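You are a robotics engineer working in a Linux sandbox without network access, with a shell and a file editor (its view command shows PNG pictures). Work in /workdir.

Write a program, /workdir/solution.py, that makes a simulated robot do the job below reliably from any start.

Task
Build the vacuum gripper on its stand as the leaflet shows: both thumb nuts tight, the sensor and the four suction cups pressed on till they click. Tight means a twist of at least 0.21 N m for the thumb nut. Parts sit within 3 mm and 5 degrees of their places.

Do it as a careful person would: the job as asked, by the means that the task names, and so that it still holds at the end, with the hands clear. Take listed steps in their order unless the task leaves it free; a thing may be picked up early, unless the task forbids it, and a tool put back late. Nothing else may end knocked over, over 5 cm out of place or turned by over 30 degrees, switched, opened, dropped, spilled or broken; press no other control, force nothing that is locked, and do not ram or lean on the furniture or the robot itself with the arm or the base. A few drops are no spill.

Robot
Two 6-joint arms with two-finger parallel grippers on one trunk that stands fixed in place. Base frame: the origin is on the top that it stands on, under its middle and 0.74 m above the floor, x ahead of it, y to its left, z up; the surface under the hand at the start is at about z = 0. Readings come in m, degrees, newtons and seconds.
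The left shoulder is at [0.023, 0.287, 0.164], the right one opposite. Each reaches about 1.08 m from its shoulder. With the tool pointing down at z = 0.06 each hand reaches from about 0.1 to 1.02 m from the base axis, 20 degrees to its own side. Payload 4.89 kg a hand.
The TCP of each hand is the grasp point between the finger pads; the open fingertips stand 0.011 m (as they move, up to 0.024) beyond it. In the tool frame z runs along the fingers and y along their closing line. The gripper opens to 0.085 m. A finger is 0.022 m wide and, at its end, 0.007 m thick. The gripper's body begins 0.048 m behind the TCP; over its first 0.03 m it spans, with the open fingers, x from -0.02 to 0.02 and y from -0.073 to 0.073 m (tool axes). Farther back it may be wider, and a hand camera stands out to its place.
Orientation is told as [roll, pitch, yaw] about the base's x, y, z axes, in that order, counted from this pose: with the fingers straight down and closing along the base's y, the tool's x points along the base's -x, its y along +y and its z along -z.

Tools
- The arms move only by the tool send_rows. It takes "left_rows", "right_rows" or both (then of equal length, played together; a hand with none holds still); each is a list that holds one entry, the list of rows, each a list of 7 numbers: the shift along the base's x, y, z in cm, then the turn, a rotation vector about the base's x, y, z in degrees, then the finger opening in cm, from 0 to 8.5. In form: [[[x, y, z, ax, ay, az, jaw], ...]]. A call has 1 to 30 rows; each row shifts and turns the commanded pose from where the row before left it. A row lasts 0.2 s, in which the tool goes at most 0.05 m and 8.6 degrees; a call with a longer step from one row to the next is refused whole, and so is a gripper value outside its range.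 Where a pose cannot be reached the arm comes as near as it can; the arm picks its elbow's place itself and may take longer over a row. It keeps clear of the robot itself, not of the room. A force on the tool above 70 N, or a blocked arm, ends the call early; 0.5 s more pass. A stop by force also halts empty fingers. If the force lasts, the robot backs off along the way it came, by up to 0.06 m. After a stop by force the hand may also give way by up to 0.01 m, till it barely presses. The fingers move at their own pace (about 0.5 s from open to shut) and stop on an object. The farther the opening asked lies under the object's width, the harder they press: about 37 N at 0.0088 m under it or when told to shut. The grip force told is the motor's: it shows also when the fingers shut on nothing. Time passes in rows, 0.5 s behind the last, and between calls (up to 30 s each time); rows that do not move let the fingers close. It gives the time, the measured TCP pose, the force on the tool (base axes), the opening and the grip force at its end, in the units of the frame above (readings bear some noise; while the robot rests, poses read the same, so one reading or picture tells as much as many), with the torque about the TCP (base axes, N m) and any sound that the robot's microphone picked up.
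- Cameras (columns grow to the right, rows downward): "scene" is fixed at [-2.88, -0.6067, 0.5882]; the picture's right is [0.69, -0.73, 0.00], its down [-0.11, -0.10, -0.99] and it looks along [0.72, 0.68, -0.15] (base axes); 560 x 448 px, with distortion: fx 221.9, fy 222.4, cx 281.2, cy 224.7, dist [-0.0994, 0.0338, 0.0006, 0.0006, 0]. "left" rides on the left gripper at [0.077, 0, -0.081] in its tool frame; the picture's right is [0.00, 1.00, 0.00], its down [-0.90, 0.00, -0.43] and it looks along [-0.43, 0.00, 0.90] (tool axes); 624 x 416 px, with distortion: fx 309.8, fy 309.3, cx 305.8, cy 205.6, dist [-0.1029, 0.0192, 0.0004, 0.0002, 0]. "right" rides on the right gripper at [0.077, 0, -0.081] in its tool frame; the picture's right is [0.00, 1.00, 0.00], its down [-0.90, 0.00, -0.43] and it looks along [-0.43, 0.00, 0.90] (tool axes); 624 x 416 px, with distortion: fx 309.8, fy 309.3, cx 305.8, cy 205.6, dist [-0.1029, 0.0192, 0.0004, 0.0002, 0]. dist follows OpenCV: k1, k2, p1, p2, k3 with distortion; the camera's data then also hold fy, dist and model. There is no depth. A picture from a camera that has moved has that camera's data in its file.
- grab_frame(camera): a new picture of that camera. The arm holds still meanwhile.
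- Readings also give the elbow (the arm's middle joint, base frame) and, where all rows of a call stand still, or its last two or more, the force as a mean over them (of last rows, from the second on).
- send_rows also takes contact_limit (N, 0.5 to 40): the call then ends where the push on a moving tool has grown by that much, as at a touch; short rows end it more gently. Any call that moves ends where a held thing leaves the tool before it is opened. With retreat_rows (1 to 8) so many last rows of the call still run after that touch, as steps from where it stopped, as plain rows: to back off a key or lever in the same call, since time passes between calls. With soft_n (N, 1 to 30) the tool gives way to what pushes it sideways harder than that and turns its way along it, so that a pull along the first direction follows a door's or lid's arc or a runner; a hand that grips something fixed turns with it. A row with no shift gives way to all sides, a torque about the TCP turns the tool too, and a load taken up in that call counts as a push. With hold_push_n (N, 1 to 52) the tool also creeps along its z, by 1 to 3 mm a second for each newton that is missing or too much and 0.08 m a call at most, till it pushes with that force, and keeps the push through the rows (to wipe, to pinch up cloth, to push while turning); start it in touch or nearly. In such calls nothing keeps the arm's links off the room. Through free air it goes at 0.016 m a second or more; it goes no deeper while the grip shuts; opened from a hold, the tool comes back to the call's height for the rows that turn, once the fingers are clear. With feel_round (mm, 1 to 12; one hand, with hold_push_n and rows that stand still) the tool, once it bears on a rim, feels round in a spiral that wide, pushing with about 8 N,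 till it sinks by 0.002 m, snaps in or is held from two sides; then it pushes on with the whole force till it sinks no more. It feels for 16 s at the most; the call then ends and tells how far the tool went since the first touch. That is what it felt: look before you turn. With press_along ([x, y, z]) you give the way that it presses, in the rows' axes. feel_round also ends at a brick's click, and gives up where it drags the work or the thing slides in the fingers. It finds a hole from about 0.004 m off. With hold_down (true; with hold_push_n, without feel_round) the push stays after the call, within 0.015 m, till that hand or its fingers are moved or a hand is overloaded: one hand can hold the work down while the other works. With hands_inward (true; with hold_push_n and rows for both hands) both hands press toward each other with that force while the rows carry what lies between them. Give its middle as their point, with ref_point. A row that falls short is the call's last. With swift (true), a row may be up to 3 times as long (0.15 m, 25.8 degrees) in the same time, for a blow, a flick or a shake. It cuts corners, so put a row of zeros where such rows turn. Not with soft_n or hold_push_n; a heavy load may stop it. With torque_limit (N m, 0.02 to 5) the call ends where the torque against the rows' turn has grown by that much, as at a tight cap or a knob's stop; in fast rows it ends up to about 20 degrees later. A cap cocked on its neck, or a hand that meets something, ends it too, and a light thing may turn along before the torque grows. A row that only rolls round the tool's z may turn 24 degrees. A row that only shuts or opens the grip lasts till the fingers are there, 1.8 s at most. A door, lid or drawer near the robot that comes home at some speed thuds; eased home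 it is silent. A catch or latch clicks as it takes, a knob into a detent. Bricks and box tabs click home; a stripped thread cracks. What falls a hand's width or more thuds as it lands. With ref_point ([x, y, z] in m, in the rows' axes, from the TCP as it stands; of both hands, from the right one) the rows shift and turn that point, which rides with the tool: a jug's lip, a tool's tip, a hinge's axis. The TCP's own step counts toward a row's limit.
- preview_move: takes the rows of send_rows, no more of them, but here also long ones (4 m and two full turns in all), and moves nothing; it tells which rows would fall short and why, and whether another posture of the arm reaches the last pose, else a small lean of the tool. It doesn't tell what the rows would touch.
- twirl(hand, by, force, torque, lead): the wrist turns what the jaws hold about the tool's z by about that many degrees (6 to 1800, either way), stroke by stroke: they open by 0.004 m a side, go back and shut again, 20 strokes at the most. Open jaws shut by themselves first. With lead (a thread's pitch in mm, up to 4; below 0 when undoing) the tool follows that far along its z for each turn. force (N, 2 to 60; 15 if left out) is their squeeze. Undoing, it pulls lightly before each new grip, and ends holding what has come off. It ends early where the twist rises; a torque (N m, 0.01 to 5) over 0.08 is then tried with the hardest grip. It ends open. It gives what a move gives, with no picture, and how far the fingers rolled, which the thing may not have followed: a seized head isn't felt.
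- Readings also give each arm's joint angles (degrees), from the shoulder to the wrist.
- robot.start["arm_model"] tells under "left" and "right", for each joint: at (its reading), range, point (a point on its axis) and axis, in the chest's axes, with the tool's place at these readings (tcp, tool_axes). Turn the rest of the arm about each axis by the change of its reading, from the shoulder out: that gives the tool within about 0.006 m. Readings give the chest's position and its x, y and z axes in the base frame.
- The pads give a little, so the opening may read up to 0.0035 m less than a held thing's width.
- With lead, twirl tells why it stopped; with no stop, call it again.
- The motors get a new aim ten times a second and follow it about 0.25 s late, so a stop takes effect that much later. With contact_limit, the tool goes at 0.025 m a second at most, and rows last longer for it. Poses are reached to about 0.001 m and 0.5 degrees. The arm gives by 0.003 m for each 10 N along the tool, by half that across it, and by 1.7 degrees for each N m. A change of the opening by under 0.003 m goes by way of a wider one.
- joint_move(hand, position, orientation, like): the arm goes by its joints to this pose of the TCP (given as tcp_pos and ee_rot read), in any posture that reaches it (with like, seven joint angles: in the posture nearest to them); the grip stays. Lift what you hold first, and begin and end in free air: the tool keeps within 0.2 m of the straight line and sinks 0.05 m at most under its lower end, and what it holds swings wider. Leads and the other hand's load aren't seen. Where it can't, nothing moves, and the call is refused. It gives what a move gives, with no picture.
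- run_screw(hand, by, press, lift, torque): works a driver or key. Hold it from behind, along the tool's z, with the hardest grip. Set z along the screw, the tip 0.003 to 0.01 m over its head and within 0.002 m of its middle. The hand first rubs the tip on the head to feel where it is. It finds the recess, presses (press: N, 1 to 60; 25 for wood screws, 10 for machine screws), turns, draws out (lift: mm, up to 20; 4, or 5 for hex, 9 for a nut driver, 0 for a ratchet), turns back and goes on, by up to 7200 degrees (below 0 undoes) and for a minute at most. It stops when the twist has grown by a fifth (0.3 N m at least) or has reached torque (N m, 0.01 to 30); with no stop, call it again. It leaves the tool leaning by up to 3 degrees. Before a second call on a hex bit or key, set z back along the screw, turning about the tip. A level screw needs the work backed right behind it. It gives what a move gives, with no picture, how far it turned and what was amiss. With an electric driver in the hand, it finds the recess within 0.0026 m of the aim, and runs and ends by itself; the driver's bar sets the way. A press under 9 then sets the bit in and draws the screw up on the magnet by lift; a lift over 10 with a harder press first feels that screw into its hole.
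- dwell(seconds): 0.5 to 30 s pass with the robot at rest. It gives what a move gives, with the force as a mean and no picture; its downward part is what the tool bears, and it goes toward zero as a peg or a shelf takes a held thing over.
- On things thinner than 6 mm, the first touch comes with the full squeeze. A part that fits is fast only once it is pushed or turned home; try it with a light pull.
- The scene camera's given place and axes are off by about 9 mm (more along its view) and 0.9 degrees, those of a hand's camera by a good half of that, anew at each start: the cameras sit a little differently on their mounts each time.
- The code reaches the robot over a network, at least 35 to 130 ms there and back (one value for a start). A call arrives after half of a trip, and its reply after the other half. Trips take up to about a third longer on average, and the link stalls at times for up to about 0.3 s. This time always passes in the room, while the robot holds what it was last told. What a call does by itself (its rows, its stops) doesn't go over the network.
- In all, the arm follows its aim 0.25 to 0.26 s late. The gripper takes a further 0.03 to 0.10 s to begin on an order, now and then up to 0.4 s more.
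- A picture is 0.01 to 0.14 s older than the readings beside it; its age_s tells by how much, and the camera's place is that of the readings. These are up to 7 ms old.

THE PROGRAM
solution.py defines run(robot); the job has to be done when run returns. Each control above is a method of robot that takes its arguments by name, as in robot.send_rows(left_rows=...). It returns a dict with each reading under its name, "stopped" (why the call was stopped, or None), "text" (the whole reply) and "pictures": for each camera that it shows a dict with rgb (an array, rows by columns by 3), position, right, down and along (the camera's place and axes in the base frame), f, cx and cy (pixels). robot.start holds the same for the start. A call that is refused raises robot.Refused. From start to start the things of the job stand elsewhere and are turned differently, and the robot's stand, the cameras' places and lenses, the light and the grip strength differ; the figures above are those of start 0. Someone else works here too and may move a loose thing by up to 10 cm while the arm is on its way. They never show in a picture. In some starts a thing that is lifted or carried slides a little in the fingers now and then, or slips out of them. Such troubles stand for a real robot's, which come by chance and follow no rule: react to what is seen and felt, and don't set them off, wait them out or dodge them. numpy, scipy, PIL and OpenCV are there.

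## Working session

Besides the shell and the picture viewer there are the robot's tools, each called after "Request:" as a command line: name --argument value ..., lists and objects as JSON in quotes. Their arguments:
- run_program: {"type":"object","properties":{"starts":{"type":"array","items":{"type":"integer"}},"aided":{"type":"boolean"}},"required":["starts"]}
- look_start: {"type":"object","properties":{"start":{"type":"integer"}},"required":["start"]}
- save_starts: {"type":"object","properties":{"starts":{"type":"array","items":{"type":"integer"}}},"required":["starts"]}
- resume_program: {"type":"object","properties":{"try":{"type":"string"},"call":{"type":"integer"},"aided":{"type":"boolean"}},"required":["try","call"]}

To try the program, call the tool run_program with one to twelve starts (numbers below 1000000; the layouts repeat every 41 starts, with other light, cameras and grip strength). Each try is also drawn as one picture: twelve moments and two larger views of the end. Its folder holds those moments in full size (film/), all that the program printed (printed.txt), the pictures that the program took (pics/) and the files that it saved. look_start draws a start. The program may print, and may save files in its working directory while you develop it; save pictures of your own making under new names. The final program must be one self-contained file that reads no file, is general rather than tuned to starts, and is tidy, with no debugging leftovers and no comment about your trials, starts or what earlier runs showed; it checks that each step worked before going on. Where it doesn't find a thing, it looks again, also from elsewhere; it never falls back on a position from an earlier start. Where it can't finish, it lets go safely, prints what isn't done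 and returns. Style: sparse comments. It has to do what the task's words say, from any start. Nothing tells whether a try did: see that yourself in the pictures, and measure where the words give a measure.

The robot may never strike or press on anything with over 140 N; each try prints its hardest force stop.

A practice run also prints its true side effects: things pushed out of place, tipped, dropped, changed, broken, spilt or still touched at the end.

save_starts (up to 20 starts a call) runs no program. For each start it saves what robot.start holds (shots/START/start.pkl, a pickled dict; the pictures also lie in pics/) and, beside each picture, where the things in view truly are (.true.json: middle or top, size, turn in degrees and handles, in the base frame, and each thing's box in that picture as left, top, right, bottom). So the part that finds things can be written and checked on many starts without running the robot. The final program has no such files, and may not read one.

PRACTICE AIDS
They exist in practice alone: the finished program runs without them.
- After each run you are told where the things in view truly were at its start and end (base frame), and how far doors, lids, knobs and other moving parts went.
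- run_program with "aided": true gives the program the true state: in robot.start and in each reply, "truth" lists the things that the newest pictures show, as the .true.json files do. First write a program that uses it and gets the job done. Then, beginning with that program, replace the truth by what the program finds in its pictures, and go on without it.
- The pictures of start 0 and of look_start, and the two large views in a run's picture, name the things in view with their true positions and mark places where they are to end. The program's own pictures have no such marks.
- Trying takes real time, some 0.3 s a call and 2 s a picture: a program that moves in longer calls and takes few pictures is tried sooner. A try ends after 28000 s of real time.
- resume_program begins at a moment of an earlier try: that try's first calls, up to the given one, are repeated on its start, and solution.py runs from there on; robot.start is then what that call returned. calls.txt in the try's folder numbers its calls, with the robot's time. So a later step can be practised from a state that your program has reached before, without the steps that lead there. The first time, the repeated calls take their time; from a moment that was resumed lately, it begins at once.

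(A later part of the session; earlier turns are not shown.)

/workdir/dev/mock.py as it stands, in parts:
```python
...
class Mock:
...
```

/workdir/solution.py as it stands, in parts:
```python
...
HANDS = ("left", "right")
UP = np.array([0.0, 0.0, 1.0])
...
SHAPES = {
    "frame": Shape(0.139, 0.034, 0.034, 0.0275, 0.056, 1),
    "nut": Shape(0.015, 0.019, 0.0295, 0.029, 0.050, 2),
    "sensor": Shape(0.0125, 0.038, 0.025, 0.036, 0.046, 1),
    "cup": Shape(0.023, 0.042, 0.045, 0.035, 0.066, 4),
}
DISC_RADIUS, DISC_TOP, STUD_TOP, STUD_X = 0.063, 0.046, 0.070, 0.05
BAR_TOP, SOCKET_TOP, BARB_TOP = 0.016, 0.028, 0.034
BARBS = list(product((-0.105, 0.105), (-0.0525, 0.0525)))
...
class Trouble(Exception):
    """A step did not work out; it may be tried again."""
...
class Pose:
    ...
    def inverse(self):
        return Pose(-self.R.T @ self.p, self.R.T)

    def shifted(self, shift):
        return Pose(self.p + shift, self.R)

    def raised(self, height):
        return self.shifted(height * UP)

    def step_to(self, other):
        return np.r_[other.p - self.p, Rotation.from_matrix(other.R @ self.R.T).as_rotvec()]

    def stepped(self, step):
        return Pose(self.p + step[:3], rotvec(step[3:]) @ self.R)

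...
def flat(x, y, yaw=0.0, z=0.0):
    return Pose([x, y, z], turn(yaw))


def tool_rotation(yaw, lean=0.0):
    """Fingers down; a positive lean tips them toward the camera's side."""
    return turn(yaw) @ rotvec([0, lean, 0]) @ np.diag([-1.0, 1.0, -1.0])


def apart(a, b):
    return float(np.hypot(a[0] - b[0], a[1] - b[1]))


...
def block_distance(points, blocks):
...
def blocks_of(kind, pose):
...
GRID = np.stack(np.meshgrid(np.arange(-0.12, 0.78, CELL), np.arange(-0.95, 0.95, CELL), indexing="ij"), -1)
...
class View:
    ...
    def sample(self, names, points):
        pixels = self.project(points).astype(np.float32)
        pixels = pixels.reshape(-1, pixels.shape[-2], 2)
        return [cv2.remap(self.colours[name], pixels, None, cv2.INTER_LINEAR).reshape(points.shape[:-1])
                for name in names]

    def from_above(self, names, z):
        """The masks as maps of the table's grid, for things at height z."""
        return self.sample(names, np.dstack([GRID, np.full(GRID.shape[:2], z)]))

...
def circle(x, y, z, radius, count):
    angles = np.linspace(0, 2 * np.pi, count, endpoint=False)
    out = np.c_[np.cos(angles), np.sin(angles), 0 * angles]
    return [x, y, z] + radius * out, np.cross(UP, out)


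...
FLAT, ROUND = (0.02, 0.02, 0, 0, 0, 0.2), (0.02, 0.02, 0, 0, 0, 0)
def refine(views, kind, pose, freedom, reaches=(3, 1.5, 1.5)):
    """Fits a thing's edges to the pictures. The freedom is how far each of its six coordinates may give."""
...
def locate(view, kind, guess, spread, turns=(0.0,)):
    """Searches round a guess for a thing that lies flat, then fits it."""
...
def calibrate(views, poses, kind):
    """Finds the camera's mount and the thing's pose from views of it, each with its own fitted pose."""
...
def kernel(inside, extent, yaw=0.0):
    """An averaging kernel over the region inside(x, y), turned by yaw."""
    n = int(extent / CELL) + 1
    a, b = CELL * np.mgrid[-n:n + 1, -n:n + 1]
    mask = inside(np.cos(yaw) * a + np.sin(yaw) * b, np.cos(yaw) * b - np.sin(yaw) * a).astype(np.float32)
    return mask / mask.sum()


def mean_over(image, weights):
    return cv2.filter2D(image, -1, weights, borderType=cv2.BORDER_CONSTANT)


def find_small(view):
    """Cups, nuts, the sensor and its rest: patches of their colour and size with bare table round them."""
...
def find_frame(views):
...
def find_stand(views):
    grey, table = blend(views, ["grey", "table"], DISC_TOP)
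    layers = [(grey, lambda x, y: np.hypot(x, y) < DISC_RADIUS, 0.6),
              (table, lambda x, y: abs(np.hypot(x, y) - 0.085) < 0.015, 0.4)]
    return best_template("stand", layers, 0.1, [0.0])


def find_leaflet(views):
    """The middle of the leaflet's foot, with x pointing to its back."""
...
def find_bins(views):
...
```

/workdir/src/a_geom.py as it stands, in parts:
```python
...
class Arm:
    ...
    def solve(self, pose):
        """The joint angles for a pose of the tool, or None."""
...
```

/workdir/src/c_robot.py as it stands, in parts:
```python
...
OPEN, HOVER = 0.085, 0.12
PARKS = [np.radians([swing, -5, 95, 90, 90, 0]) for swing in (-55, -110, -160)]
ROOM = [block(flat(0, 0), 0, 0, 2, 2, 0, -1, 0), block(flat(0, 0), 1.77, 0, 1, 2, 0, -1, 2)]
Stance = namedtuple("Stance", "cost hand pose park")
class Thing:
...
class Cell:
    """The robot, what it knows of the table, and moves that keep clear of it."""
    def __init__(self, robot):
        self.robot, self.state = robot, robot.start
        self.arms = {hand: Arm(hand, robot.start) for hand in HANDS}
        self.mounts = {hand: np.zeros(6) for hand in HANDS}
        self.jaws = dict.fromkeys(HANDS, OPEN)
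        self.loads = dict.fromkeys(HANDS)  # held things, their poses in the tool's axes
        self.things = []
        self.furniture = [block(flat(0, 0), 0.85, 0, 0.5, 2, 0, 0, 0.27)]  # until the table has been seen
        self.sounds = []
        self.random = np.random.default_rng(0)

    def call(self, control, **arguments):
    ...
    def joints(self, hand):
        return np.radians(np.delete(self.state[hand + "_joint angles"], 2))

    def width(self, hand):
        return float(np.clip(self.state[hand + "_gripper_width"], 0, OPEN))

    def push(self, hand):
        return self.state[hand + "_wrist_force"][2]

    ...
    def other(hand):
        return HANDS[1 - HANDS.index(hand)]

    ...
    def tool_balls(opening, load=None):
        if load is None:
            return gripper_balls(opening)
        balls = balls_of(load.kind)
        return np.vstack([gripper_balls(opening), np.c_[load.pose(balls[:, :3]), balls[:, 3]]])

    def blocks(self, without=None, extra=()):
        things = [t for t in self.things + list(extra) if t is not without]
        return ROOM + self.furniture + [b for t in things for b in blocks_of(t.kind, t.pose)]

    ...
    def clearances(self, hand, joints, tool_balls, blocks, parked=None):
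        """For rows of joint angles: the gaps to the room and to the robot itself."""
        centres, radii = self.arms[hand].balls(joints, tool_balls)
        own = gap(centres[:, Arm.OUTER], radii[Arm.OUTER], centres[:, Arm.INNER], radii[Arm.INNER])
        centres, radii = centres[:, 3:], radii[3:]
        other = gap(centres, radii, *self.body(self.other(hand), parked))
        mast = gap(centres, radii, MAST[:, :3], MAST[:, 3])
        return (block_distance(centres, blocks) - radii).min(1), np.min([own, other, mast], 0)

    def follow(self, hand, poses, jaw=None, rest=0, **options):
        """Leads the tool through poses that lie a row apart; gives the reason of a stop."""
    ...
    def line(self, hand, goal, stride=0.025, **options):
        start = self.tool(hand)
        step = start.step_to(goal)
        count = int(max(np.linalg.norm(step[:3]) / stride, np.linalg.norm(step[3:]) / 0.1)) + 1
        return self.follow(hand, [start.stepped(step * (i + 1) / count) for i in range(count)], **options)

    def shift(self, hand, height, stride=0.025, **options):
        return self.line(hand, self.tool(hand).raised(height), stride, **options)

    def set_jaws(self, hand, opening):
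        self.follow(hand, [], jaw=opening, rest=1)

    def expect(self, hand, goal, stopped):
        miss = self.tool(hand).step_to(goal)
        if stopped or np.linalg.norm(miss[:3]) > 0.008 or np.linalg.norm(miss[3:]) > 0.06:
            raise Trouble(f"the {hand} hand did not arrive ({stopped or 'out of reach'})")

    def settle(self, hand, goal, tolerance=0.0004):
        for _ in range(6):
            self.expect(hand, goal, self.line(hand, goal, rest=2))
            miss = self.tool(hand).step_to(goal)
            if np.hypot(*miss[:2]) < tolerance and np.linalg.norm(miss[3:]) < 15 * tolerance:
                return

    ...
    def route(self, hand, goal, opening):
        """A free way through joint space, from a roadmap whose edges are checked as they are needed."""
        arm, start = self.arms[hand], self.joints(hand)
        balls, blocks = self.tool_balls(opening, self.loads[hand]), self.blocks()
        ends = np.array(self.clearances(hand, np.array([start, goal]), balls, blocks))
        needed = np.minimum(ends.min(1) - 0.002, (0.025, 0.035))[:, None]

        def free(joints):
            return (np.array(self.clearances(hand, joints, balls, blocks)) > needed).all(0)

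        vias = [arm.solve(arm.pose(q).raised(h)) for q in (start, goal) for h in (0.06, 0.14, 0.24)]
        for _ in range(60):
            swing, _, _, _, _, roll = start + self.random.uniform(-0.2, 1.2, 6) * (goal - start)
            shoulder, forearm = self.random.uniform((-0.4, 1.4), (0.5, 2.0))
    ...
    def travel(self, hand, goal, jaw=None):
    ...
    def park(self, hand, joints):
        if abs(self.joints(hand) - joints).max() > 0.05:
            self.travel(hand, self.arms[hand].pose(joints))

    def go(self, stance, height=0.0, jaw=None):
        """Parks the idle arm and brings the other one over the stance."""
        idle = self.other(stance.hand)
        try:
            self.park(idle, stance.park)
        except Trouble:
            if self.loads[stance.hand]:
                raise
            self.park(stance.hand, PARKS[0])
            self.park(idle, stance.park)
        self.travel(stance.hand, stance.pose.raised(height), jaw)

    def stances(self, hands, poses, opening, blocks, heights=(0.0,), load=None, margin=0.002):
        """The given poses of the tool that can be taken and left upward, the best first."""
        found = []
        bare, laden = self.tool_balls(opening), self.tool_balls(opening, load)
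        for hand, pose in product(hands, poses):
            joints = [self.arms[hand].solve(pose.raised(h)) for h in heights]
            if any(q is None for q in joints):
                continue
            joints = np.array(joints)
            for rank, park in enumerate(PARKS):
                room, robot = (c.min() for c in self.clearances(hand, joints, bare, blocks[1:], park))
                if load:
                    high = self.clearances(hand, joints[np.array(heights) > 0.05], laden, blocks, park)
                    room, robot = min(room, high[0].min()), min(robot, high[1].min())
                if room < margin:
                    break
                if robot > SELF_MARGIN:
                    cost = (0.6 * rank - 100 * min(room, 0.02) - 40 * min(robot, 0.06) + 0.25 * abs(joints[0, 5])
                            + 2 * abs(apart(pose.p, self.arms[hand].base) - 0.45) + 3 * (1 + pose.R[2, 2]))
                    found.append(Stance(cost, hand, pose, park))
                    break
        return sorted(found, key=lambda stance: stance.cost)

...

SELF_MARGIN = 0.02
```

```bash
cd /workdir; python3 - <<'E'
s=open('src/c_robot.py').read()
s=s.replace("np.min([own, other, mast], 0)","np.min([own - 0.04, other - 0.048, mast - 0.015], 0)")
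s=s.replace("the gaps to the room and to the robot itself.","the gap to the room, and the gap to the robot beyond what it must keep.")
s=s.replace("(0.025, 0.035)","(0.025, 0.015)").replace("if robot > SELF_MARGIN:","if robot > 0:").replace("40 * min(robot, 0.06)","50 * min(robot, 0.03)")
s=s.replace("\n\nSELF_MARGIN = 0.02\n","\n\n")
s=s.replace('''                    found.append(Stance(cost, hand, pose, park))
''','''                    cost += 2 * sum(h == hand and (abs(p.step_to(pose)) < [0.03] * 3 + [0.5] * 3).all()
                                    for h, p in self.misses)
                    found.append(Stance(cost, hand, pose, park))
''')
s=s.replace('''        self.sounds = []
''','''        self.sounds = []
        self.misses = []  # stances that did not work out
''')
open('src/c_robot.py','w').write(s)
E
cat > src/d_job.py <<'E'
# ---------------------------------------------------------------- the job

LOOKOUTS = [("left", 0.42, 0.42), ("left", 0.28, 0.14), ("left", 0.46, 0.1),
            ("right", 0.46, -0.16), ("right", 0.26, -0.16), ("right", 0.42, -0.5)]
MORE_LOOKOUTS = [("right", 0.25, -0.68), ("right", 0.17, -0.12), ("right", 0.5, -0.35), ("right", 0.3, 0.05),
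                 ("left", 0.17, 0.12), ("left", 0.3, -0.15), ("left", 0.25, 0.68), ("left", 0.5, 0.25)]
YAWS = np.radians(np.arange(-180, 180, 15))
LIFTS = (0.0, 0.03, 0.06, HOVER)
NUT_TORQUE, NUT_LEAD = 0.3, 1.25


def grip_of(kind, lean=0.0):
    """The tool's pose on a part, in the part's axes."""
    shape = SHAPES[kind]
    R = tool_rotation(0, lean)
    height = max(shape.grip_z, 0.024 * np.cos(lean) + 0.011 * np.sin(lean) + 0.0035)
    return Pose([-0.016 * R[0, 2], 0, height], R)


def grips_on(kind, pose, grip):
    """All poses of the tool that hold a part at this pose in the same way."""
    return [pose @ flat(0, 0, yaw) @ grip for yaw in ((0, np.pi) if kind == "frame" else YAWS)]


class Job(Cell):
    def __init__(self, robot):
        super().__init__(robot)
        self.bare = np.zeros(GRID.shape[:2], bool)
        self.stand = self.frame = None

    # ---- looking

    def loose(self, kind):
        return [t for t in self.things if t.kind == kind and t.loose]

    def missing(self):
        return [kind for kind, shape in SHAPES.items() if sum(t.kind == kind for t in self.things) < shape.count]

    def note(self, view):
        """Brings the list of small things on the table up to date."""
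        self.bare |= view.from_above(["table"], 0.0)[0] > 0.5
        for thing in [t for t in self.things if t.loose and t.kind in SHAPES]:
            if view.sample(["table"], circle(*thing.pose.p[:2], 0.012, 0.008, 12)[0])[0].mean() > 0.9:
                if view.camera().p[2] < 0.35 or thing.score > 1:
                    self.things.remove(thing)
        eye = view.camera().p
        for seen in sorted(find_small(view), key=lambda s: s.kind != "rest"):
            others = [b for t in self.things if not t.loose and t.kind != seen.kind or not t.loose and t.kind != "rest"
                      or t.kind == "frame" for b in blocks_of(t.kind, t.pose)] + self.furniture
            foot = seen.pose.p + 0.012 * UP
            if block_distance(foot + np.linspace(0, 0.6, 40)[:, None] * (eye - foot), others).min() < 0.002:
                continue
            score = seen.score - eye[2]
            known = [t for t in self.things if t.kind == seen.kind and (t.loose or t.kind == "rest")
                     and apart(t.pose.p, seen.pose.p) < 0.035]
            if not known:
                self.things.append(Thing(seen.kind, seen.pose, score, seen.kind != "rest"))
            elif score > known[0].score:
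                known[0].pose, known[0].score = seen.pose, score

    def look_from(self, hand, x, y, z=0.42):
        poses = [Pose([x, y, z], tool_rotation(yaw, 0.4)) for yaw in np.radians([0, 30, -30, 60, -60, 90, -90])]
        for pose in poses:
            for stance in self.stances([hand], [pose], OPEN, self.blocks(), margin=0.03):
                self.go(stance, jaw=OPEN)
                return [self.look(hand)]
        return []

    def survey(self):
        for hand in HANDS:
            self.shift(hand, max(0.42 - self.tool(hand).p[2], 0), jaw=OPEN)
        views = []
        for spots in (LOOKOUTS, MORE_LOOKOUTS):
            views += [view for spot in spots for view in self.look_from(*spot)]
            stand, leaflet = find_stand(views), find_leaflet(views)
            if stand.score > 0.7 and leaflet.score > 0.65:
                break
        if stand.score <= 0.7:
            raise Trouble("the stand is not in sight")
        self.furniture = find_bins(views) + (blocks_of("leaflet", leaflet.pose) if leaflet.score > 0.5 else [])
        self.stand = Thing("stand", stand.pose, loose=False)
        self.things.append(self.stand)
        nearest = min(views, key=lambda view: apart(view.camera().p, stand.pose.p))
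        self.stand.pose = locate(nearest, "stand", stand.pose, 0.018, np.radians(np.arange(0, 180, 5)))[0]
        for hand in HANDS[::-1]:
            self.attempt(f"calibrating the {hand} camera", self.calibrate_camera, hand)
        self.take_stock(views)

    def take_stock(self, views):
        if self.frame is None:
            frame = find_frame(views)
            if frame.score > 0.5:
                self.things = [t for t in self.things if t.kind != "frame"] + [Thing("frame", frame.pose)]
        for view in views:
            self.note(view)

    def search(self, kind):
        """Looks from further places until a loose part of this kind is known."""
        for spot in LOOKOUTS[::-1] + MORE_LOOKOUTS:
            if self.loose(kind):
                return
            self.take_stock(self.look_from(*spot))
        if not self.loose(kind):
            raise Trouble(f"no loose {kind} is in sight")

    def views_of(self, hands, point, shots):
        """Pictures of a point, one for each (turn from the easiest yaw, lean, distance) that can be taken."""
        views = []
        for hand in hands:
            tool, arm = self.tool(hand), self.arms[hand]
            camera = tool.inverse() @ self.look(hand).camera()
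            easy = np.arctan2(*(point - arm.base)[1::-1]) - 0.3 * arm.mirror[1]
            for yaw, lean, distance in shots:
                for extra in (0, 0.4, -0.4, 0.8, -0.8):
                    R = tool_rotation(easy + np.radians(yaw) + extra, np.radians(lean))
                    pose = Pose(point - R @ camera([0, -0.08 * distance, distance]), R)
                    stances = self.stances([hand], [pose], OPEN, self.blocks(), margin=0.015)
                    if stances:
                        self.go(stances[0], jaw=OPEN)
                        self.follow(hand, [], rest=1)
                        views.append(self.look(hand))
                        break
        return views

    def calibrate_camera(self, hand):
        views = self.views_of([hand], self.stand.pose.p + DISC_TOP * UP,
                              [(-85, 10, 0.24), (-40, -5, 0.27), (0, 25, 0.33), (0, 5, 0.2), (85, 10, 0.24)])
        self.mounts[hand][:] = 0
        fits = [(view, *locate(view, "stand", self.stand.pose, 0.022, np.radians([-4, 0, 4]))) for view in views]
        fits = [fit for fit in fits if fit[2] > 0.3]
        if len(fits) < 3:
            raise Trouble("too few clear views of the stand")
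        pose, support = calibrate([fit[0] for fit in fits], [fit[1] for fit in fits], "stand")
        LOG("calibrated", hand, len(fits), pose.p, np.degrees(pose.yaw), support, self.mounts[hand])
        if support < 0.6:
            raise Trouble("the views of the stand disagree")
        if self.stand.score:
            pose = pose.stepped(pose.step_to(self.stand.pose) / 2)
        self.stand.pose, self.stand.score = pose, support

    # ---- picking up and putting down

    def grasps(self, thing, hands, blocks, leans=(0.0,)):
        stances = []
        for lean in leans:
            grip = grip_of(thing.kind, lean)
            stances += self.stances(hands, grips_on(thing.kind, thing.pose, grip), SHAPES[thing.kind].opening,
                                    blocks, LIFTS, Thing(thing.kind, grip.inverse()))
        return sorted(stances, key=lambda stance: stance.cost)

    def placings(self, hands, load, seat, blocks=None):
        """The stances in which a hand with this load sets it on a seat."""
        return self.stances(hands, grips_on(load.kind, seat, load.pose.inverse()), SHAPES[load.kind].opening,
                            blocks or self.blocks(), LIFTS, load)

    def measure(self, hand, thing, spread):
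        """Looks at a loose part from above; gives how far it lies from where it was thought to be."""
        view = self.look(hand)
        before = thing.pose
        self.note(view)
        if thing not in self.things:
            raise Trouble(f"the {thing.kind} is no longer where it was")
        turns = np.radians([-6, -3, 0, 3, 6]) if thing.kind == "frame" and spread > 0.01 else (0.0,)
        pose, support = locate(view, thing.kind, thing.pose, spread, turns)
        LOG("measure", thing.kind, before.p, pose.p, round(support, 2))
        if support < 0.5:
            self.things.remove(thing)
            self.take_stock([view])
            raise Trouble(f"the {thing.kind} does not look as it should")
        thing.pose, thing.score = pose, 2.0
        return apart(before.p, pose.p)

    def pick(self, thing, hands, leans=(0.0,)):
        shape = SHAPES[thing.kind]
        stance = None
        for _ in range(3):
            grip = stance and thing.pose.inverse() @ stance.pose
            stances = self.grasps(thing, hands, self.blocks(thing), leans)
            if not stances:
                raise Trouble(f"the {thing.kind} cannot be reached")
            stance = stances[0]
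            grip = thing.pose.inverse() @ stance.pose
            self.go(stance, HOVER, OPEN if thing.kind == "frame" else shape.opening)
            self.measure(stance.hand, thing, 0.014)
            stances = self.stances([stance.hand], [thing.pose @ grip], shape.opening, self.blocks(thing), LIFTS)
            if stances and stances[0].park is stance.park:
                break
        else:
            raise Trouble(f"no room for the fingers round the {thing.kind}")
        hand = stance.hand
        self.misses.append((hand, stance.pose))
        above = (thing.pose @ grip).raised(0.05)
        self.expect(hand, above, self.line(hand, above, jaw=shape.opening, rest=2))
        if self.measure(hand, thing, 0.005) > 0.004:
            raise Trouble(f"the {thing.kind} has moved")
        goal = thing.pose @ grip
        self.settle(hand, goal.raised(0.035), 0.0007)
        self.expect(hand, goal, self.shift(hand, goal.p[2] - self.tool(hand).p[2], 0.005, rest=1, contact_limit=6))
        self.set_jaws(hand, 0)
        if abs(self.width(hand) - shape.width) > 0.004:
            self.things.remove(thing)
            raise Trouble(f"the fingers did not close on the {thing.kind}")
        held = self.tool(hand).inverse() @ thing.pose
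        held.p[1] = 0
        self.things.remove(thing)
        self.loads[hand] = Thing(thing.kind, held)
        self.misses.pop()
        LOG("picked", thing.kind, hand, self.width(hand), held.p)
        self.inspect(hand)
        self.expect(hand, goal.raised(HOVER), self.line(hand, goal.raised(HOVER), 0.02))
        return hand

    def inspect(self, hand):
        """Measures how the held part sits between the fingers."""
        load = self.loads[hand]
        view = copy(self.look(hand, at_load=True))
        view.given = self.tool(hand).inverse() @ view.given
        pose, support = refine([view], load.kind, load.pose, (0.01, 0.001, 0.01, 0, 0.1, 0), (8, 4, 2, 1.5))
        LOG("inspect", load.kind, (load.pose.step_to(pose) * [1e3, 1e3, 1e3, 57, 57, 57]).round(2), round(support, 2))
        return pose, support

    def let_go(self, hand, loose):
        load = self.loads[hand]
        pose = self.tool(hand) @ load.pose
        self.loads[hand] = None
        self.set_jaws(hand, SHAPES[load.kind].opening)
        thing = Thing(load.kind, flat(*pose.p[:2], pose.yaw, 0 if loose else pose.p[2]), loose=loose)
        self.things.append(thing)
        return thing

    def withdraw(self, hand):
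        self.shift(hand, 0.05, 0.012)
        self.shift(hand, HOVER - 0.05)

    def keep_free(self):
        """The frame where it is or will be mounted."""
        return self.frame or Thing("frame", self.stand.pose.raised(DISC_TOP), loose=False)

    def free_spots(self, kind, near):
        radius = SHAPES[kind].radius
        blocked = self.blocks(extra=[Thing("frame", flat(*self.stand.pose.p[:2], self.stand.pose.yaw))])[1:]
        bare = mean_over(self.bare.astype(np.float32), kernel(lambda x, y: np.hypot(x, y) < radius + 0.03, radius + 0.03))
        spots = GRID[::8, ::8][bare[::8, ::8] > 0.97]
        spots = spots[block_distance(np.c_[spots, np.full(len(spots), 0.01)], blocked) > radius + 0.045]
        spots = [s for s in spots if s[0] > 0.17 and abs(s[1]) < 0.6
                 and min(apart(s, arm.base) for arm in self.arms.values()) > 0.29]
        return sorted(spots, key=lambda spot: apart(spot, near))

    def put_down(self, hand, takers=HANDS):
        """Sets the held part on a free spot of the table from which one of the takers can have it."""
        load = self.loads[hand]
        here = self.tool(hand) @ load.pose
        for spot in self.free_spots(load.kind, here.p)[:60]:
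            seat = flat(*spot, here.yaw)
            stances = self.placings([hand], load, seat)
            if stances and self.grasps(Thing(load.kind, seat), takers, self.blocks(extra=[self.keep_free()])):
                break
        else:
            raise Trouble(f"no free spot for the {load.kind}")
        self.go(stances[0], HOVER)
        self.expect(hand, stances[0].pose.raised(0.012), self.line(hand, stances[0].pose.raised(0.012), rest=1))
        self.shift(hand, -0.016, 0.0015, contact_limit=4)
        self.let_go(hand, loose=True)
        self.withdraw(hand)

    def move_aside(self, thing, takers):
        self.put_down(self.pick(thing, HANDS, np.radians([0, 20, 32, 44])), takers)

    def make_room(self):
        """Moves the parts away that the mounted frame would cover."""
        shadow = blocks_of("frame", flat(*self.stand.pose.p[:2], self.stand.pose.yaw))
        for thing in [t for t in self.things if t.loose and t.kind != "frame"]:
            if block_distance(thing.pose.p + 0.01 * UP, shadow) < SHAPES[thing.kind].radius + 0.022:
                self.move_aside(thing, HANDS)
                return self.make_room()

    def fetch(self, kind, seat):
        """Gets a part into a hand that can set it on the seat."""
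        for hand in HANDS:
            if self.loads[hand]:
                return hand
        self.search(kind)
        takers = [hand for hand in HANDS if self.placings([hand], Thing(kind, grip_of(kind).inverse()), seat)]
        if not takers:
            raise Trouble(f"the place of the {kind} is out of reach")
        for _ in range(2):
            choices = [(stances[0].cost, i) for i, thing in enumerate(self.loose(kind))
                       for stances in [self.grasps(thing, takers, self.blocks(thing))] if stances]
            if choices:
                return self.pick(self.loose(kind)[min(choices)[1]], takers)
            self.move_aside(self.loose(kind)[self.random.integers(len(self.loose(kind)))], takers)
        raise Trouble(f"the {kind} cannot be reached")

    # ---- fitting

    def bring(self, hand, seat, entry):
        """Holds the part just over the place where it enters, entry above its seat; gives the seated tool pose."""
        load = self.loads[hand]
        stances = self.placings([hand], load, seat)
        if not stances:
            self.put_down(hand)
            raise Trouble(f"the {hand} hand cannot reach the place of the {load.kind}")
        stance = stances[0]
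        self.go(stance, 0.08)
        self.expect(hand, stance.pose.raised(entry + 0.015), self.line(hand, stance.pose.raised(entry + 0.015), rest=1))
        self.inspect(hand)
        goal = stance.pose.shifted(OFFSET(load.kind))
        self.settle(hand, goal.raised(entry + 0.004))
        return goal

    def lower(self, hand, goal, force, beyond=0.004):
        """Goes down until the push has grown by the force; gives how high over the goal it ends."""
        self.shift(hand, goal.p[2] - beyond - self.tool(hand).p[2], 0.001, contact_limit=force)
        LOG("lower", (goal.step_to(self.tool(hand)) * [1e3, 1e3, 1e3, 57, 57, 57]).round(1), self.state[hand + "_wrist_force"], self.state["stopped"], self.sounds[-2:])
        return self.tool(hand).p[2] - goal.p[2]

    def mount_frame(self):
        self.make_room()
        seat = self.stand.pose.raised(DISC_TOP)
        hand = self.fetch("frame", seat)
        goal = self.bring(hand, seat, STUD_TOP - DISC_TOP)
        if self.lower(hand, goal, 12) > 0.003:
            raise Trouble("the frame did not go over the studs")
        self.frame = self.let_go(hand, loose=False)
        self.frame.pose = seat
        self.withdraw(hand)

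    def screw_nut(self, x):
        seat = (self.stand.pose @ flat(x, 0)).raised(DISC_TOP + BAR_TOP)
        hand = self.fetch("nut", seat)
        goal = self.bring(hand, seat, STUD_TOP - DISC_TOP - BAR_TOP)
        self.lower(hand, goal, 5)
        self.loads[hand] = None
        for _ in range(6):
            stopped = self.call("twirl", hand=hand, by=720, force=15, torque=NUT_TORQUE, lead=NUT_LEAD)
            LOG("twirl", stopped, self.state["fingers rolled"], (goal.step_to(self.tool(hand)) * [1e3, 1e3, 1e3, 57, 57, 57]).round(1))
            if stopped:
                break
        self.things.append(Thing("nut", seat, loose=False))
        self.jaws[hand] = SHAPES["nut"].opening
        self.withdraw(hand)

    def measure_frame(self):
        hand = min(HANDS, key=lambda h: abs(self.joints(h) - PARKS[0]).max() < 0.1)
        views = self.views_of([hand], self.frame.pose.p + BAR_TOP * UP, [(-60, 20, 0.26), (60, 20, 0.26)])
        pose, support = refine(views, "frame", self.frame.pose, FLAT, (4, 2, 1.5))
        LOG("frame", self.frame.pose.step_to(pose), support)
        self.frame.pose = pose

    def press_on(self, kind, x, y, z, entry):
        seat = self.frame.pose @ flat(x, y, z=z)
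        hand = self.fetch(kind, seat)
        goal = self.bring(hand, seat, entry - z)
        self.lower(hand, goal, 6)
        self.lower(hand, goal, 10, 0.008)
        self.let_go(hand, loose=False)
        self.withdraw(hand)

    # ---- the whole

    def recover(self):
        for hand in HANDS:
            if self.tool(hand).p[2] < 0.16:
                if not self.loads[hand] and self.jaws[hand] == 0:
                    self.set_jaws(hand, 0.066)
                self.shift(hand, 0.17 - self.tool(hand).p[2], 0.015)

    def attempt(self, name, step, *arguments, tries=3):
        for _ in range(tries):
            try:
                step(*arguments)
                LOG("DONE", name, self.state["time_s"])
                return
            except Trouble as trouble:
                print(f"{name}: {trouble}")
                LOG("TROUBLE", name, trouble)
                self.recover()
        raise Trouble(f"{name} failed")

    def build(self):
        self.survey()
        LOG([(t.kind, t.pose.p[:2].round(3).tolist()) for t in self.things])
        self.attempt("mounting the frame", self.mount_frame)
        for x in (-STUD_X, STUD_X):
            self.attempt("screwing on a thumb nut", self.screw_nut, x)
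        self.attempt("measuring the frame", self.measure_frame)
        self.attempt("pressing in the sensor", self.press_on, "sensor", 0, 0, BAR_TOP, SOCKET_TOP)
        for x, y in BARBS:
            self.attempt("pressing on a suction cup", self.press_on, "cup", x, y, 0.022, BARB_TOP)


def run(robot):
    job = Job(robot)
    try:
        job.build()
        print("The vacuum gripper is built.")
    except Trouble as trouble:
        print("Not finished:", trouble)
    for hand in HANDS:
        job.park(hand, PARKS[0])
E
cat > dev/dbg.py <<'E'


import pickle
np.set_printoptions(precision=4, suppress=True, linewidth=200)
_log = open('log.txt', 'w')
_n = [0, 0]
def LOG(*a): print(f'[{_n[0]}]', *a, file=_log, flush=True)
def OFFSET(kind): return np.zeros(3)
_call, _look = Cell.call, Cell.look
def call(self, control, **k):
    _n[0] += 1
    try:
        return _call(self, control, **k)
    finally:
        if self.state.get('heard') or (self.state['stopped'] and 'contact_limit' not in k and control != 'twirl'):
            LOG('  !', self.state.get('heard'), self.state['stopped'])
def look(self, hand, *a, **k):
    grab = self.robot.grab_frame
    got = {}
    class R:
        Refused = self.robot.Refused
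        def grab_frame(_, **kk):
            got.update(grab(**kk)); return got
    real, self.robot = self.robot, R()
    try: v = _look(self, hand, *a, **k)
    finally: self.robot = real
    _n[0] += 1
    pic = {k: x for k, x in got['pictures'][hand].items() if k != 'rgb'}
    pickle.dump(dict(pic=pic, hand=hand, mount=self.mounts[hand].copy(), truth=got.get('truth'),
                     state={k: x for k, x in self.state.items() if k not in ('pictures', 'truth')},
                     load=self.loads[hand] and (self.loads[hand].kind, self.loads[hand].pose.p, self.loads[hand].pose.R)),
                open(f'v{_n[0]:03d}.pkl', 'wb'))
    return v
Cell.call, Cell.look = call, look
E
cat > dev/mk.sh <<'E'
cd /workdir; cat src/*.py dev/dbg.py "$@" > solution.py; python3 -m py_compile solution.py && wc -l solution.py
E
sh dev/mk.sh
```

```text
1211 solution.py
```

Request:
run_program --starts '[0]' --aided true

```text
start 0: the program ran to its end; ended at 250 s after 123 calls; force stops 0; side effects: vg nut2 is still touched; picture: runs/015_start0/film.png
truly, at the start (base frame, m): gripper frame middle [0.353, 0.29, 0.017], turned 106.0 degrees; carton sensor middle [0.447, -0.182, 0.019], turned 107.0 degrees; suction cup middle [0.442, -0.288, 0.021], turned -164.0 degrees; suction cup middle [0.417, 0.077, 0.021], turned -119.0 degrees; leaflet middle [0.59, 0.177, 0.133], turned -90.0 degrees; parts bin middle [0.625, -0.31, 0.038], turned -92.0 degrees; parts bin middle [0.625, -0.45, 0.038], turned -87.0 degrees
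truly, at the end (base frame, m): gripper frame middle [0.244, 0.151, 0.063], turned 90.0 degrees; thumb nut middle [0.432, 0.715, 0.324], turned 88.0 degrees; carton sensor middle [0.447, -0.182, 0.019], turned 107.0 degrees; parts bin middle [0.625, -0.95, 0.038], turned -87.0 degrees
screwing on a thumb nut: no free way for the right arm
screwing on a thumb nut: no free way for the right arm
screwing on a thumb nut: no free way for the right arm
Not finished: screwing on a thumb nut failed
```

```bash
cd /workdir; cat runs/015_start0/log.txt | cut -c1-260
```

```text
[32] calibrated right 5 [0.2454 0.1509 0.    ] 89.77318862511927 0.9042553191489362 [ 0.0046  0.0019  0.0009 -0.0037  0.0028  0.0029]
[32] DONE calibrating the right camera 57.1
[50] calibrated left 5 [0.2452 0.1502 0.    ] 89.56252131850394 0.8855421686746988 [0.0008 0.001  0.0038 0.0132 0.002  0.0062]
[50] DONE calibrating the left camera 89.3
[50] [('stand', [0.245, 0.151]), ('frame', [0.352, 0.29]), ('rest', [0.351, -0.11]), ('cup', [0.189, 0.014]), ('cup', [0.336, 0.026]), ('cup', [0.416, 0.077]), ('nut', [0.086, -0.021]), ('cup', [0.443, -0.289]), ('nut', [0.265, -0.31]), ('sensor', [0.448, -0.1
[53] measure cup [0.1887 0.0144 0.    ] [0.1896 0.015  0.    ] 0.76
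[55] measure cup [0.1896 0.015  0.    ] [0.1897 0.015  0.    ] 0.75
[59] picked cup right 0.0453 [-0.0061  0.      0.0345]
[60] inspect cup [ 5.48  0.71 -0.82 -0.    6.59 -0.  ] 0.81
[70] measure cup [0.3358 0.026  0.    ] [0.3389 0.027  0.    ] 0.76
[72] measure cup [0.3389 0.027  0.    ] [0.3386 0.0267 0.    ] 0.85
[76] picked cup left 0.0447 [0.0004 0.     0.0352]
[77] inspect cup [ 1.98 -0.81 -1.23 -0.    2.51  0.  ] 0.86
[86] measure frame [0.352 0.29  0.   ] [0.3522 0.29   0.    ] 0.81
[88] measure frame [0.3522 0.29   0.    ] [0.352  0.2895 0.    ] 0.79
[91] picked frame left 0.0344 [0.0004 0.     0.0265]
[92] inspect frame [-0.43 -0.67  0.05  0.   -0.07  0.  ] 0.48
[96] inspect frame [-0.29 -0.27 -0.1  -0.   -0.24 -0.  ] 0.44
[104] lower [-1.4  0.7 -0.1 -0.  -0.   0. ] [1.1, -0.3, -5.1] stopped in row 2 (left hand): the force on the tool changed by as much as was asked; the commanded pose now lies on the row's line, as far along as the tool got ['', '']
[107] DONE mounting the frame 197.5
[110] measure nut [ 0.2653 -0.3102  0.    ] [ 0.266  -0.3087  0.    ] 0.92
[112] measure nut [ 0.266  -0.3087  0.    ] [ 0.2657 -0.3092  0.    ] 0.92
[117] picked nut left 0.0301 [-0.0006  0.      0.0296]
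[118] inspect nut [ 1.11 -0.36 -1.31 -0.    1.22  0.  ] 0.98
[119] TROUBLE screwing on a thumb nut no free way for the right arm
[120] TROUBLE screwing on a thumb nut no free way for the right arm
[120] TROUBLE screwing on a thumb nut no free way for the right arm
```

View /workdir/runs/015_start0/film.png

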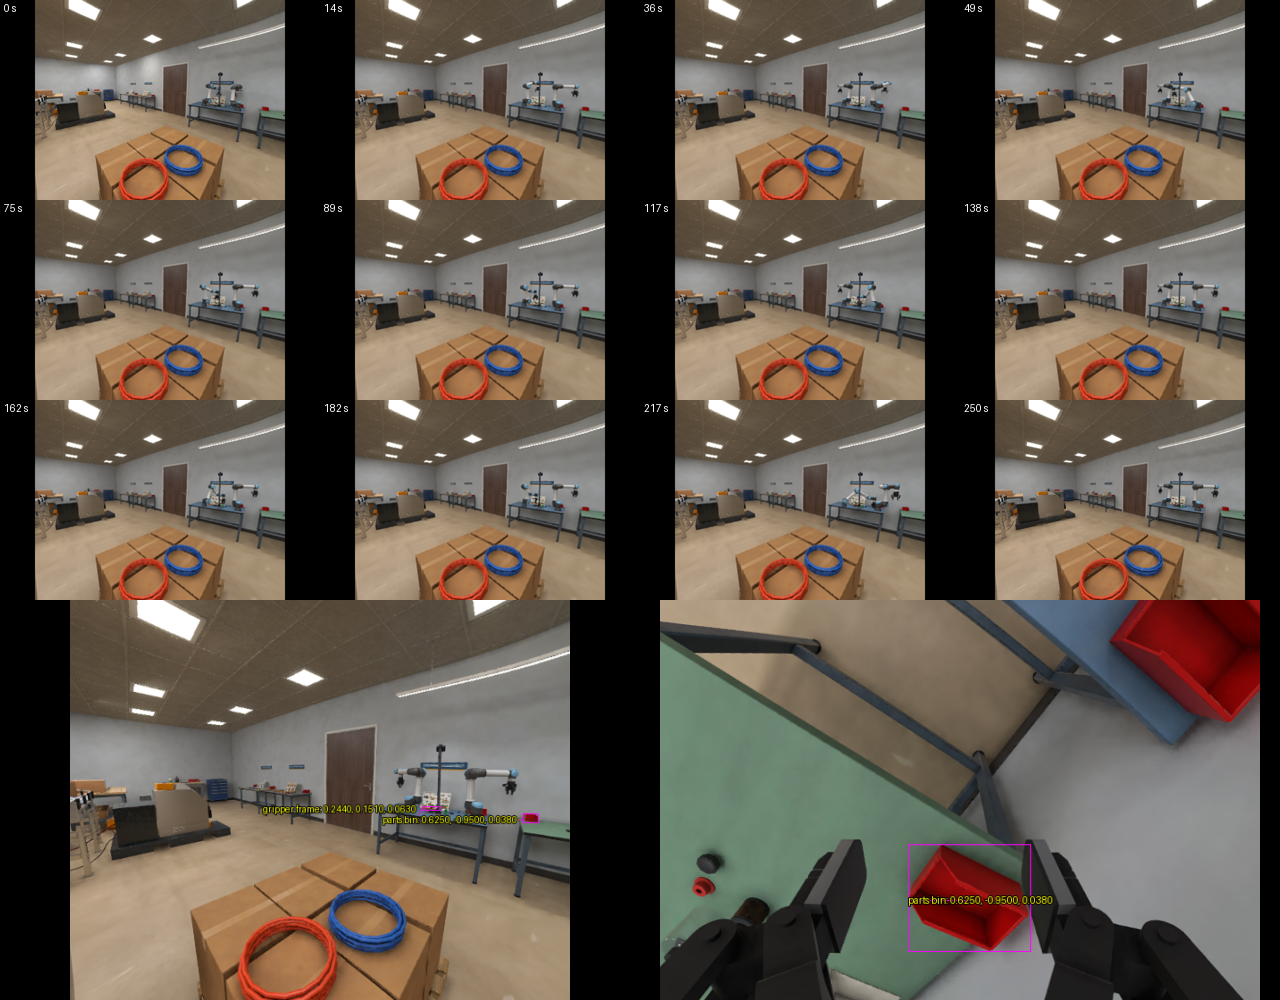

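```bash
cd /workdir; python3 - <<'E'
s=open('src/c_robot.py').read()
s=s.replace("[swing, -5, 95, 90, 90, 0]","[swing, -12, 97, 85, 90, 0]")
s=s.replace('''            if self.loads[stance.hand]:
                raise
''','')
s=s.replace('''            for rank, park in enumerate(PARKS):
''','''            idle = self.joints(self.other(hand))
            for rank, park in enumerate(sorted(PARKS, key=lambda park: abs(park - idle).max() > 0.05)):
''')
open('src/c_robot.py','w').write(s)
E
cat > dev/x_desc.py <<'E'

def run(robot):
    c=Cell(robot); rng=np.random.default_rng(0)
    for h in HANDS: c.shift(h,0.42-c.tool(h).p[2])
    c.furniture=[]; c.park('left',PARKS[0]); h='right'
    def err(g): return (g.step_to(c.tool(h))*[1e3,1e3,1e3,57,57,57]).round(1)[[0,1,3,4,5]].tolist()
    for i in range(36):
        g=Pose([rng.uniform(0.2,0.34),rng.uniform(-0.15,0.2),0.16],tool_rotation(rng.uniform(0,1.5)))
        c.travel(h,g.raised(0.08),0.05); c.line(h,g.raised(0.022),rest=1); n0=_n[0]; e=[]
        v=i%3
        if v==0: c.settle(h,g.raised(0.004))
        if v==1:
            for z in (0.016,0.011,0.007,0.004): c.line(h,g.raised(z),0.002,rest=1); e.append(err(g)[:2])
        if v==2:
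            for z in (0.016,0.011,0.007,0.004):
                t=c.tool(h); st=t.step_to(g.raised(z))*[.6,.6,1,.6,.6,.6]; c.line(h,t.stepped(st),0.001,rest=1); e.append(err(g)[:2])
        a=err(g); c.shift(h,-0.005,0.001,contact_limit=6); b=err(g); c.shift(h,-0.01,0.001,contact_limit=6)
        LOG(v,e,'|',a,b,err(g))
E
sh dev/mk.sh dev/x_desc.py
```

```text
1228 solution.py
```

Request:
run_program --starts '[0]' --aided true

```text
start 0: the program crashed; ended at 449 s after 254 calls; force stops 0; side effects: none; picture: runs/016_start0/film.png
truly, at the start (base frame, m): gripper frame middle [0.353, 0.29, 0.017], turned 106.0 degrees; carton sensor middle [0.447, -0.182, 0.019], turned 107.0 degrees; suction cup middle [0.442, -0.288, 0.021], turned -164.0 degrees; suction cup middle [0.417, 0.077, 0.021], turned -119.0 degrees; leaflet middle [0.59, 0.177, 0.133], turned -90.0 degrees; parts bin middle [0.625, -0.31, 0.038], turned -92.0 degrees; parts bin middle [0.625, -0.45, 0.038], turned -87.0 degrees
truly, at the end (base frame, m): gripper frame middle [0.353, 0.29, 0.017], turned 106.0 degrees; carton sensor middle [0.447, -0.182, 0.019], turned 107.0 degrees; suction cup middle [0.339, 0.027, 0.021], turned -96.0 degrees; suction cup middle [0.417, 0.077, 0.021], turned -119.0 degrees; leaflet middle [0.59, 0.177, 0.133], turned -90.0 degrees
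Traceback (most recent call last):
  File "solution.py", line 1219, in run
    c.travel(h,g.raised(0.08),0.05); c.line(h,g.raised(0.022),rest=1); n0=_n[0]; e=[]
    ~~~~~~~~^^^^^^^^^^^^^^^^^^^^^^^
  File "solution.py", line 726, in travel
    self.expect(hand, goal, self.follow(hand, poses, jaw=jaw, rest=1))
    ~~~~~~~~~~~^^^^^^^^^^^^^^^^^^^^^^^^^^^^^^^^^^^^^^^^^^^^^^^^^^^^^^^
  File "solution.py", line 664, in expect
    raise Trouble(f"the {hand} hand did not arrive ({stopped or 'out of reach'})")
<run_path>.Trouble: the right hand did not arrive (out of reach)
```

```bash
cd /workdir; cut -d' ' -f2- runs/016_start0/log.txt | tr -d ',' | sed 's/0\.0/0/g; s/ 0\./ ./g; s/-0\./-./g' | sort -s -k1,1
```

```text
0 [] | [-.2 -.1 -.2 -.1 -.1] [1.6 -.1 -.2 -0 -.1] [0.9 -.7 -.3 -0 -.1]
0 [] | [-0 .2 -.2 -.2 .2] [-.2 -0 -.2 -.2 .2] [-.5 1.2 -.2 -.2 .2]
0 [] | [-.5 -.1 0 0 -0] [-.3 .2 -.1 -0 -0] [-.3 -0 -.1 -0 -0]
0 [] | [-.1 .3 0 .2 -.1] [-.4 1.5 0 .2 -.1] [-1.2 .7 0 .2 -.1]
0 [] | [-.3 -0 -.1 .1 .2] [-.1 1.6 -.1 .1 .2] [-.3 2.2 -.1 .1 .2]
0 [] | [-.3 -.2 -0 .1 .1] [-.7 -.6 -0 .1 .1] [-1.4 -1.3 -0 .1 .1]
0 [] | [0.2 -.1 0 -.5 .1] [0.7 .2 0 -.5 .1] [0.2 -.2 0 -.5 .1]
0 [] | [0.1 -.3 .2 .1 .1] [0.9 -0 .2 .1 .1] [0.5 -.2 .2 .1 .1]
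0 [] | [-.2 -.1 0 0 -.2] [-.3 -.5 0 0 -.2] [-1.0 .5 0 0 -.2]
0 [] | [-.1 -.2 .2 -.1 -.1] [0.7 -.4 .2 -.1 -.1] [0.8 -.1 .2 -.1 -.1]
0 [] | [-.2 -.1 0 0 -.2] [0.8 -.5 0 0 -.2] [0.5 -.4 0 0 -.2]
1 [[-0 1.0] [0.3 -.3] [0.8 .5] [0.4 -.2]] | [0.4 -.2 -.2 0 -.1] [-1.2 -.4 -.2 0 -.1] [-1.4 .3 -.2 0 -.1]
1 [[0.2 -1.0] [-.4 -.4] [0.3 .1] [0.1 .3]] | [0.1 .3 .3 .1 -.2] [-.2 -.1 .3 .1 -.1] [-.1 .2 .2 .1 -.1]
1 [[0.8 .3] [-.3 .2] [0.5 -.2] [-1.2 -.1]] | [-1.2 -.1 .2 .1 -.1] [-1.5 -0 .2 .1 -.1] [-.4 .3 .2 .1 -.1]
1 [[-.1 -.4] [-.3 .5] [1.0 -.1] [-.1 -.1]] | [-.1 -.1 .2 -.4 .1] [-.8 .3 .2 -.4 .1] [-.6 .5 .2 -.4 .1]
1 [[1.6 -.1] [1.3 -1.0] [0.5 -.2] [-.2 .6]] | [-.2 .6 .1 .2 .1] [-.1 .6 .1 .2 .1] [-.9 -0 .1 .2 .1]
1 [[0.1 1.1] [0.1 -.3] [0.3 -.5] [0 -.4]] | [0 -.4 0 .1 -.1] [0.4 .3 0 .1 -.1] [0.5 .6 0 .1 -.1]
1 [[-1.0 .6] [-.2 -.3] [0.4 .6] [-.4 -.1]] | [-.4 -.1 -0 .1 -.3] [-.6 -1.2 -0 .1 -.3] [-.7 -1.1 -0 .1 -.3]
1 [[-.2 .1] [0.6 .8] [-.5 -.1] [0.2 -.8]] | [0.2 -.8 -.2 -0 -.2] [0.4 .3 -.2 -0 -.2] [-.4 .5 -.2 -0 -.2]
1 [[0.6 -.9] [-.1 .1] [0.8 .4] [-.1 -.1]] | [-.1 -.1 -.1 .2 .3] [-.6 -.6 -.1 .2 .3] [-.2 .1 -.1 .2 .3]
1 [[0 0] [-.5 -.4] [-.4 .1] [0.3 0]] | [0.3 0 -.1 .2 -.2] [0.6 -.7 -.1 .2 -.1] [1.0 .5 -.1 .2 -.2]
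1 [[-.6 -1.2] [-0 1.1] [1.3 .3] [-0 .5]] | [-0 .5 .3 -.1 -.2] [-.7 -.3 .3 -.1 -.2] [-.9 1.1 .2 -0 -.2]
2 [[1.5 1.1] [0.8 .9] [0.1 .1] [-.2 -0]] | [-.2 -0 .2 .1 -.1] [0.6 -.7 .2 .1 -.1] [0.9 .2 .2 .1 -.1]
2 [[0.5 .1] [0.1 -.3] [-.3 -.5] [0.1 -.1]] | [0.1 -.1 .2 -.2 -.1] [0.1 .1 .2 -.2 -.1] [0.6 .6 .2 -.2 -.1]
2 [[1.0 -.2] [0.6 -.5] [-.1 .2] [0.5 -.5]] | [0.5 -.5 0 0 .1] [-.4 .4 0 0 .1] [-.3 -.7 0 0 .1]
2 [[-.6 -.1] [2.1 -.2] [-.1 .2] [-1.4 0]] | [-1.4 0 -0 -.1 -.3] [-.5 -.4 -0 -.1 -.3] [-.5 -.1 -0 -.1 -.3]
2 [[-.1 .8] [-.1 .6] [-.5 -.6] [0.3 0]] | [0.3 0 -0 .2 -.2] [1.1 .8 -.2 .2 -.2] [0.1 -.1 -.2 .2 -.2]
2 [[-.6 -2.1] [0.3 -1.3] [0.3 0] [0.6 .5]] | [0.6 .5 .1 -.1 .1] [1.3 -.5 .1 -.1 .1] [-.2 -.2 .1 -.1 .1]
2 [[0.7 2.5] [-.1 .5] [0.2 .3] [0.3 -.8]] | [0.3 -.8 -.1 -0 -.3] [-0 -.3 -.1 -0 -.3] [-.1 -.7 -.1 -0 -.3]
2 [[0.2 .2] [1.1 0] [-.4 .1] [-.4 -.3]] | [-.4 -.3 .3 -.3 -.4] [-.4 -.1 .3 -.3 -.4] [0.8 .5 .3 -.3 -.4]
2 [[-.1 -.5] [-.5 .7] [-.1 .2] [0.8 -.2]] | [0.8 -.2 .1 -0 -0] [0.7 -.3 .1 -0 -0] [0.7 -.5 .1 -0 -0]
2 [[-.7 -.4] [-.5 -.3] [0.2 .2] [0.2 .3]] | [0.2 .3 .1 .3 -.1] [0.5 .3 .1 .3 -.1] [0.4 .4 .1 .3 -.1]
```

```bash
cd /workdir; tail -3 runs/016_start0/calls.txt | cut -c1-700; cat > dev/t6.py <<'E'
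exec(open('/workdir/dev/mock.py').read())
rng=np.random.default_rng(0); c=Cell(Mock())
for i in range(33):
    g=Pose([rng.uniform(0.2,0.34),rng.uniform(-0.15,0.2),0.24],tool_rotation(rng.uniform(0,1.5)))
    if i>30: q=c.arms['right'].solve(g); print(g.p,np.degrees(q),c.clearances('right',q[None],c.tool_balls(0.05),ROOM,PARKS[0]))
E
python3 dev/t6.py; cat >> dev/dbg.py <<'E'
_expect = Cell.expect
def expect(self, hand, goal, stopped):
    try: _expect(self, hand, goal, stopped)
    except Trouble:
        LOG('  miss', (self.tool(hand).step_to(goal) * [1e3, 1e3, 1e3, 57, 57, 57]).round(1), goal.p, self.state[hand + '_joint angles'], self.state[self.other(hand) + '_joint angles'], self.state[hand + '_wrist_force'],
            [l for l in self.state['text'].split('\n') if not l.startswith(('left_', 'right_', 'chest', 'time'))]); raise
Cell.expect = expect
E
cat > dev/x.py <<'E'

def run(robot):
    print(robot.start['text'][-900:]); print(robot.start['right_tcp_pos'],robot.start['right_ee_rot'],robot.start['right_joint angles'])
E
sh dev/mk.sh dev/x.py
```

```text
252 444.6 s send_rows
253 447.4 s send_rows
254 448.9 s send_rows
[0.321 0.193 0.24 ] [ 55.367  23.264  77.402 100.665  90.    -26.9  ] (array([0.102]), array([0.05]))
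[0.221 0.19  0.24 ] [ 62.988  18.429  84.139 102.569  90.    -13.496] (array([0.102]), array([-0.014]))
1220 solution.py
```

Request:
resume_program --try "016_start0" --call 254 --aided true

```text
start 0: the program ran to its end; ended at 447 s after 0 calls; force stops 0; side effects: none; picture: runs/017_start0/film.png
truly, at the start (base frame, m): gripper frame middle [0.353, 0.29, 0.017], turned 106.0 degrees; carton sensor middle [0.447, -0.182, 0.019], turned 107.0 degrees; suction cup middle [0.442, -0.288, 0.021], turned -164.0 degrees; suction cup middle [0.417, 0.077, 0.021], turned -119.0 degrees; leaflet middle [0.59, 0.177, 0.133], turned -90.0 degrees; parts bin middle [0.625, -0.31, 0.038], turned -92.0 degrees; parts bin middle [0.625, -0.45, 0.038], turned -87.0 degrees
truly, at the end (base frame, m): gripper frame middle [0.353, 0.29, 0.017], turned 106.0 degrees; carton sensor middle [0.447, -0.182, 0.019], turned 107.0 degrees; suction cup middle [0.339, 0.027, 0.021], turned -96.0 degrees; suction cup middle [0.417, 0.077, 0.021], turned -119.0 degrees; leaflet middle [0.59, 0.177, 0.133], turned -90.0 degrees
ime_s: 447.5
left_tcp_pos: [0.4009, 0.6714, 0.3743]
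left_ee_rot: [0.0, -0.1, 54.9]
left_wrist_force: [-0.1, 0.0, -0.3]
left_moment: [0.05, 0.01, 0.0]
left_gripper_width: 0.0852
left_finger_force: 0.0
left_joint angles: [-54.9, -12.1, 0.0, 96.7, 84.8, 90.0, 0.0]
left_elbow: [0.0176, 0.342, 0.5817]
right_tcp_pos: [0.2377, 0.1914, 0.2246]
right_ee_rot: [-0.1, 0.0, 77.5]
right_wrist_force: [-0.1, 0.9, -1.1]
right_moment: [0.0, 0.0, 0.0]
right_gripper_width: 0.0503
right_finger_force: 0.0
right_joint angles: [61.7, 19.6, 0.0, 84.8, 104.4, 90.1, -15.8]
right_elbow: [0.1238, -0.2904, 0.5622]
right hand out of reach, approached as far as the arm can: row 4 (row 4: the arm would meet the other arm; short by 0.023 m and 1.0 degrees)
right joints allow a turn about the tool's z of: [190.0, -150.0]
chest position: [0.0, -0.0001, 0.1641]
chest axes: [[1.0, 0.0, 0.0], [0.0, 1.0, 0.0], [0.0, 0.0, 1.0]]
[0.2377, 0.1914, 0.2246] [-0.1, 0.0, 77.5] [61.7, 19.6, 0.0, 84.8, 104.4, 90.1, -15.8]
```

```bash
cd /workdir; python3 - <<'E'
s=open('src/d_job.py').read()
s=s.replace('''        self.inspect(hand)
        self.expect(hand, goal.raised(HOVER)''','''        self.bias = self.inspect(hand, held)[0].inverse() @ held
        self.expect(hand, goal.raised(HOVER)''')
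s=s.replace('''    def inspect(self, hand):
        """Measures how the held part sits between the fingers."""
        load = self.loads[hand]
''','''    def inspect(self, hand, guess):
        """Measures how the held part sits between the fingers."""
        load = Thing(self.loads[hand].kind, guess)
''')
s=s.replace('''        self.inspect(hand)
        goal =''','''        self.inspect(hand, load.pose @ self.bias.inverse())
        goal =''')
s=s.replace("goal.raised(entry + 0.004)","goal.raised(entry + 0.003)")
open('src/d_job.py','w').write(s)
E
sh dev/mk.sh
```

```text
1217 solution.py
```

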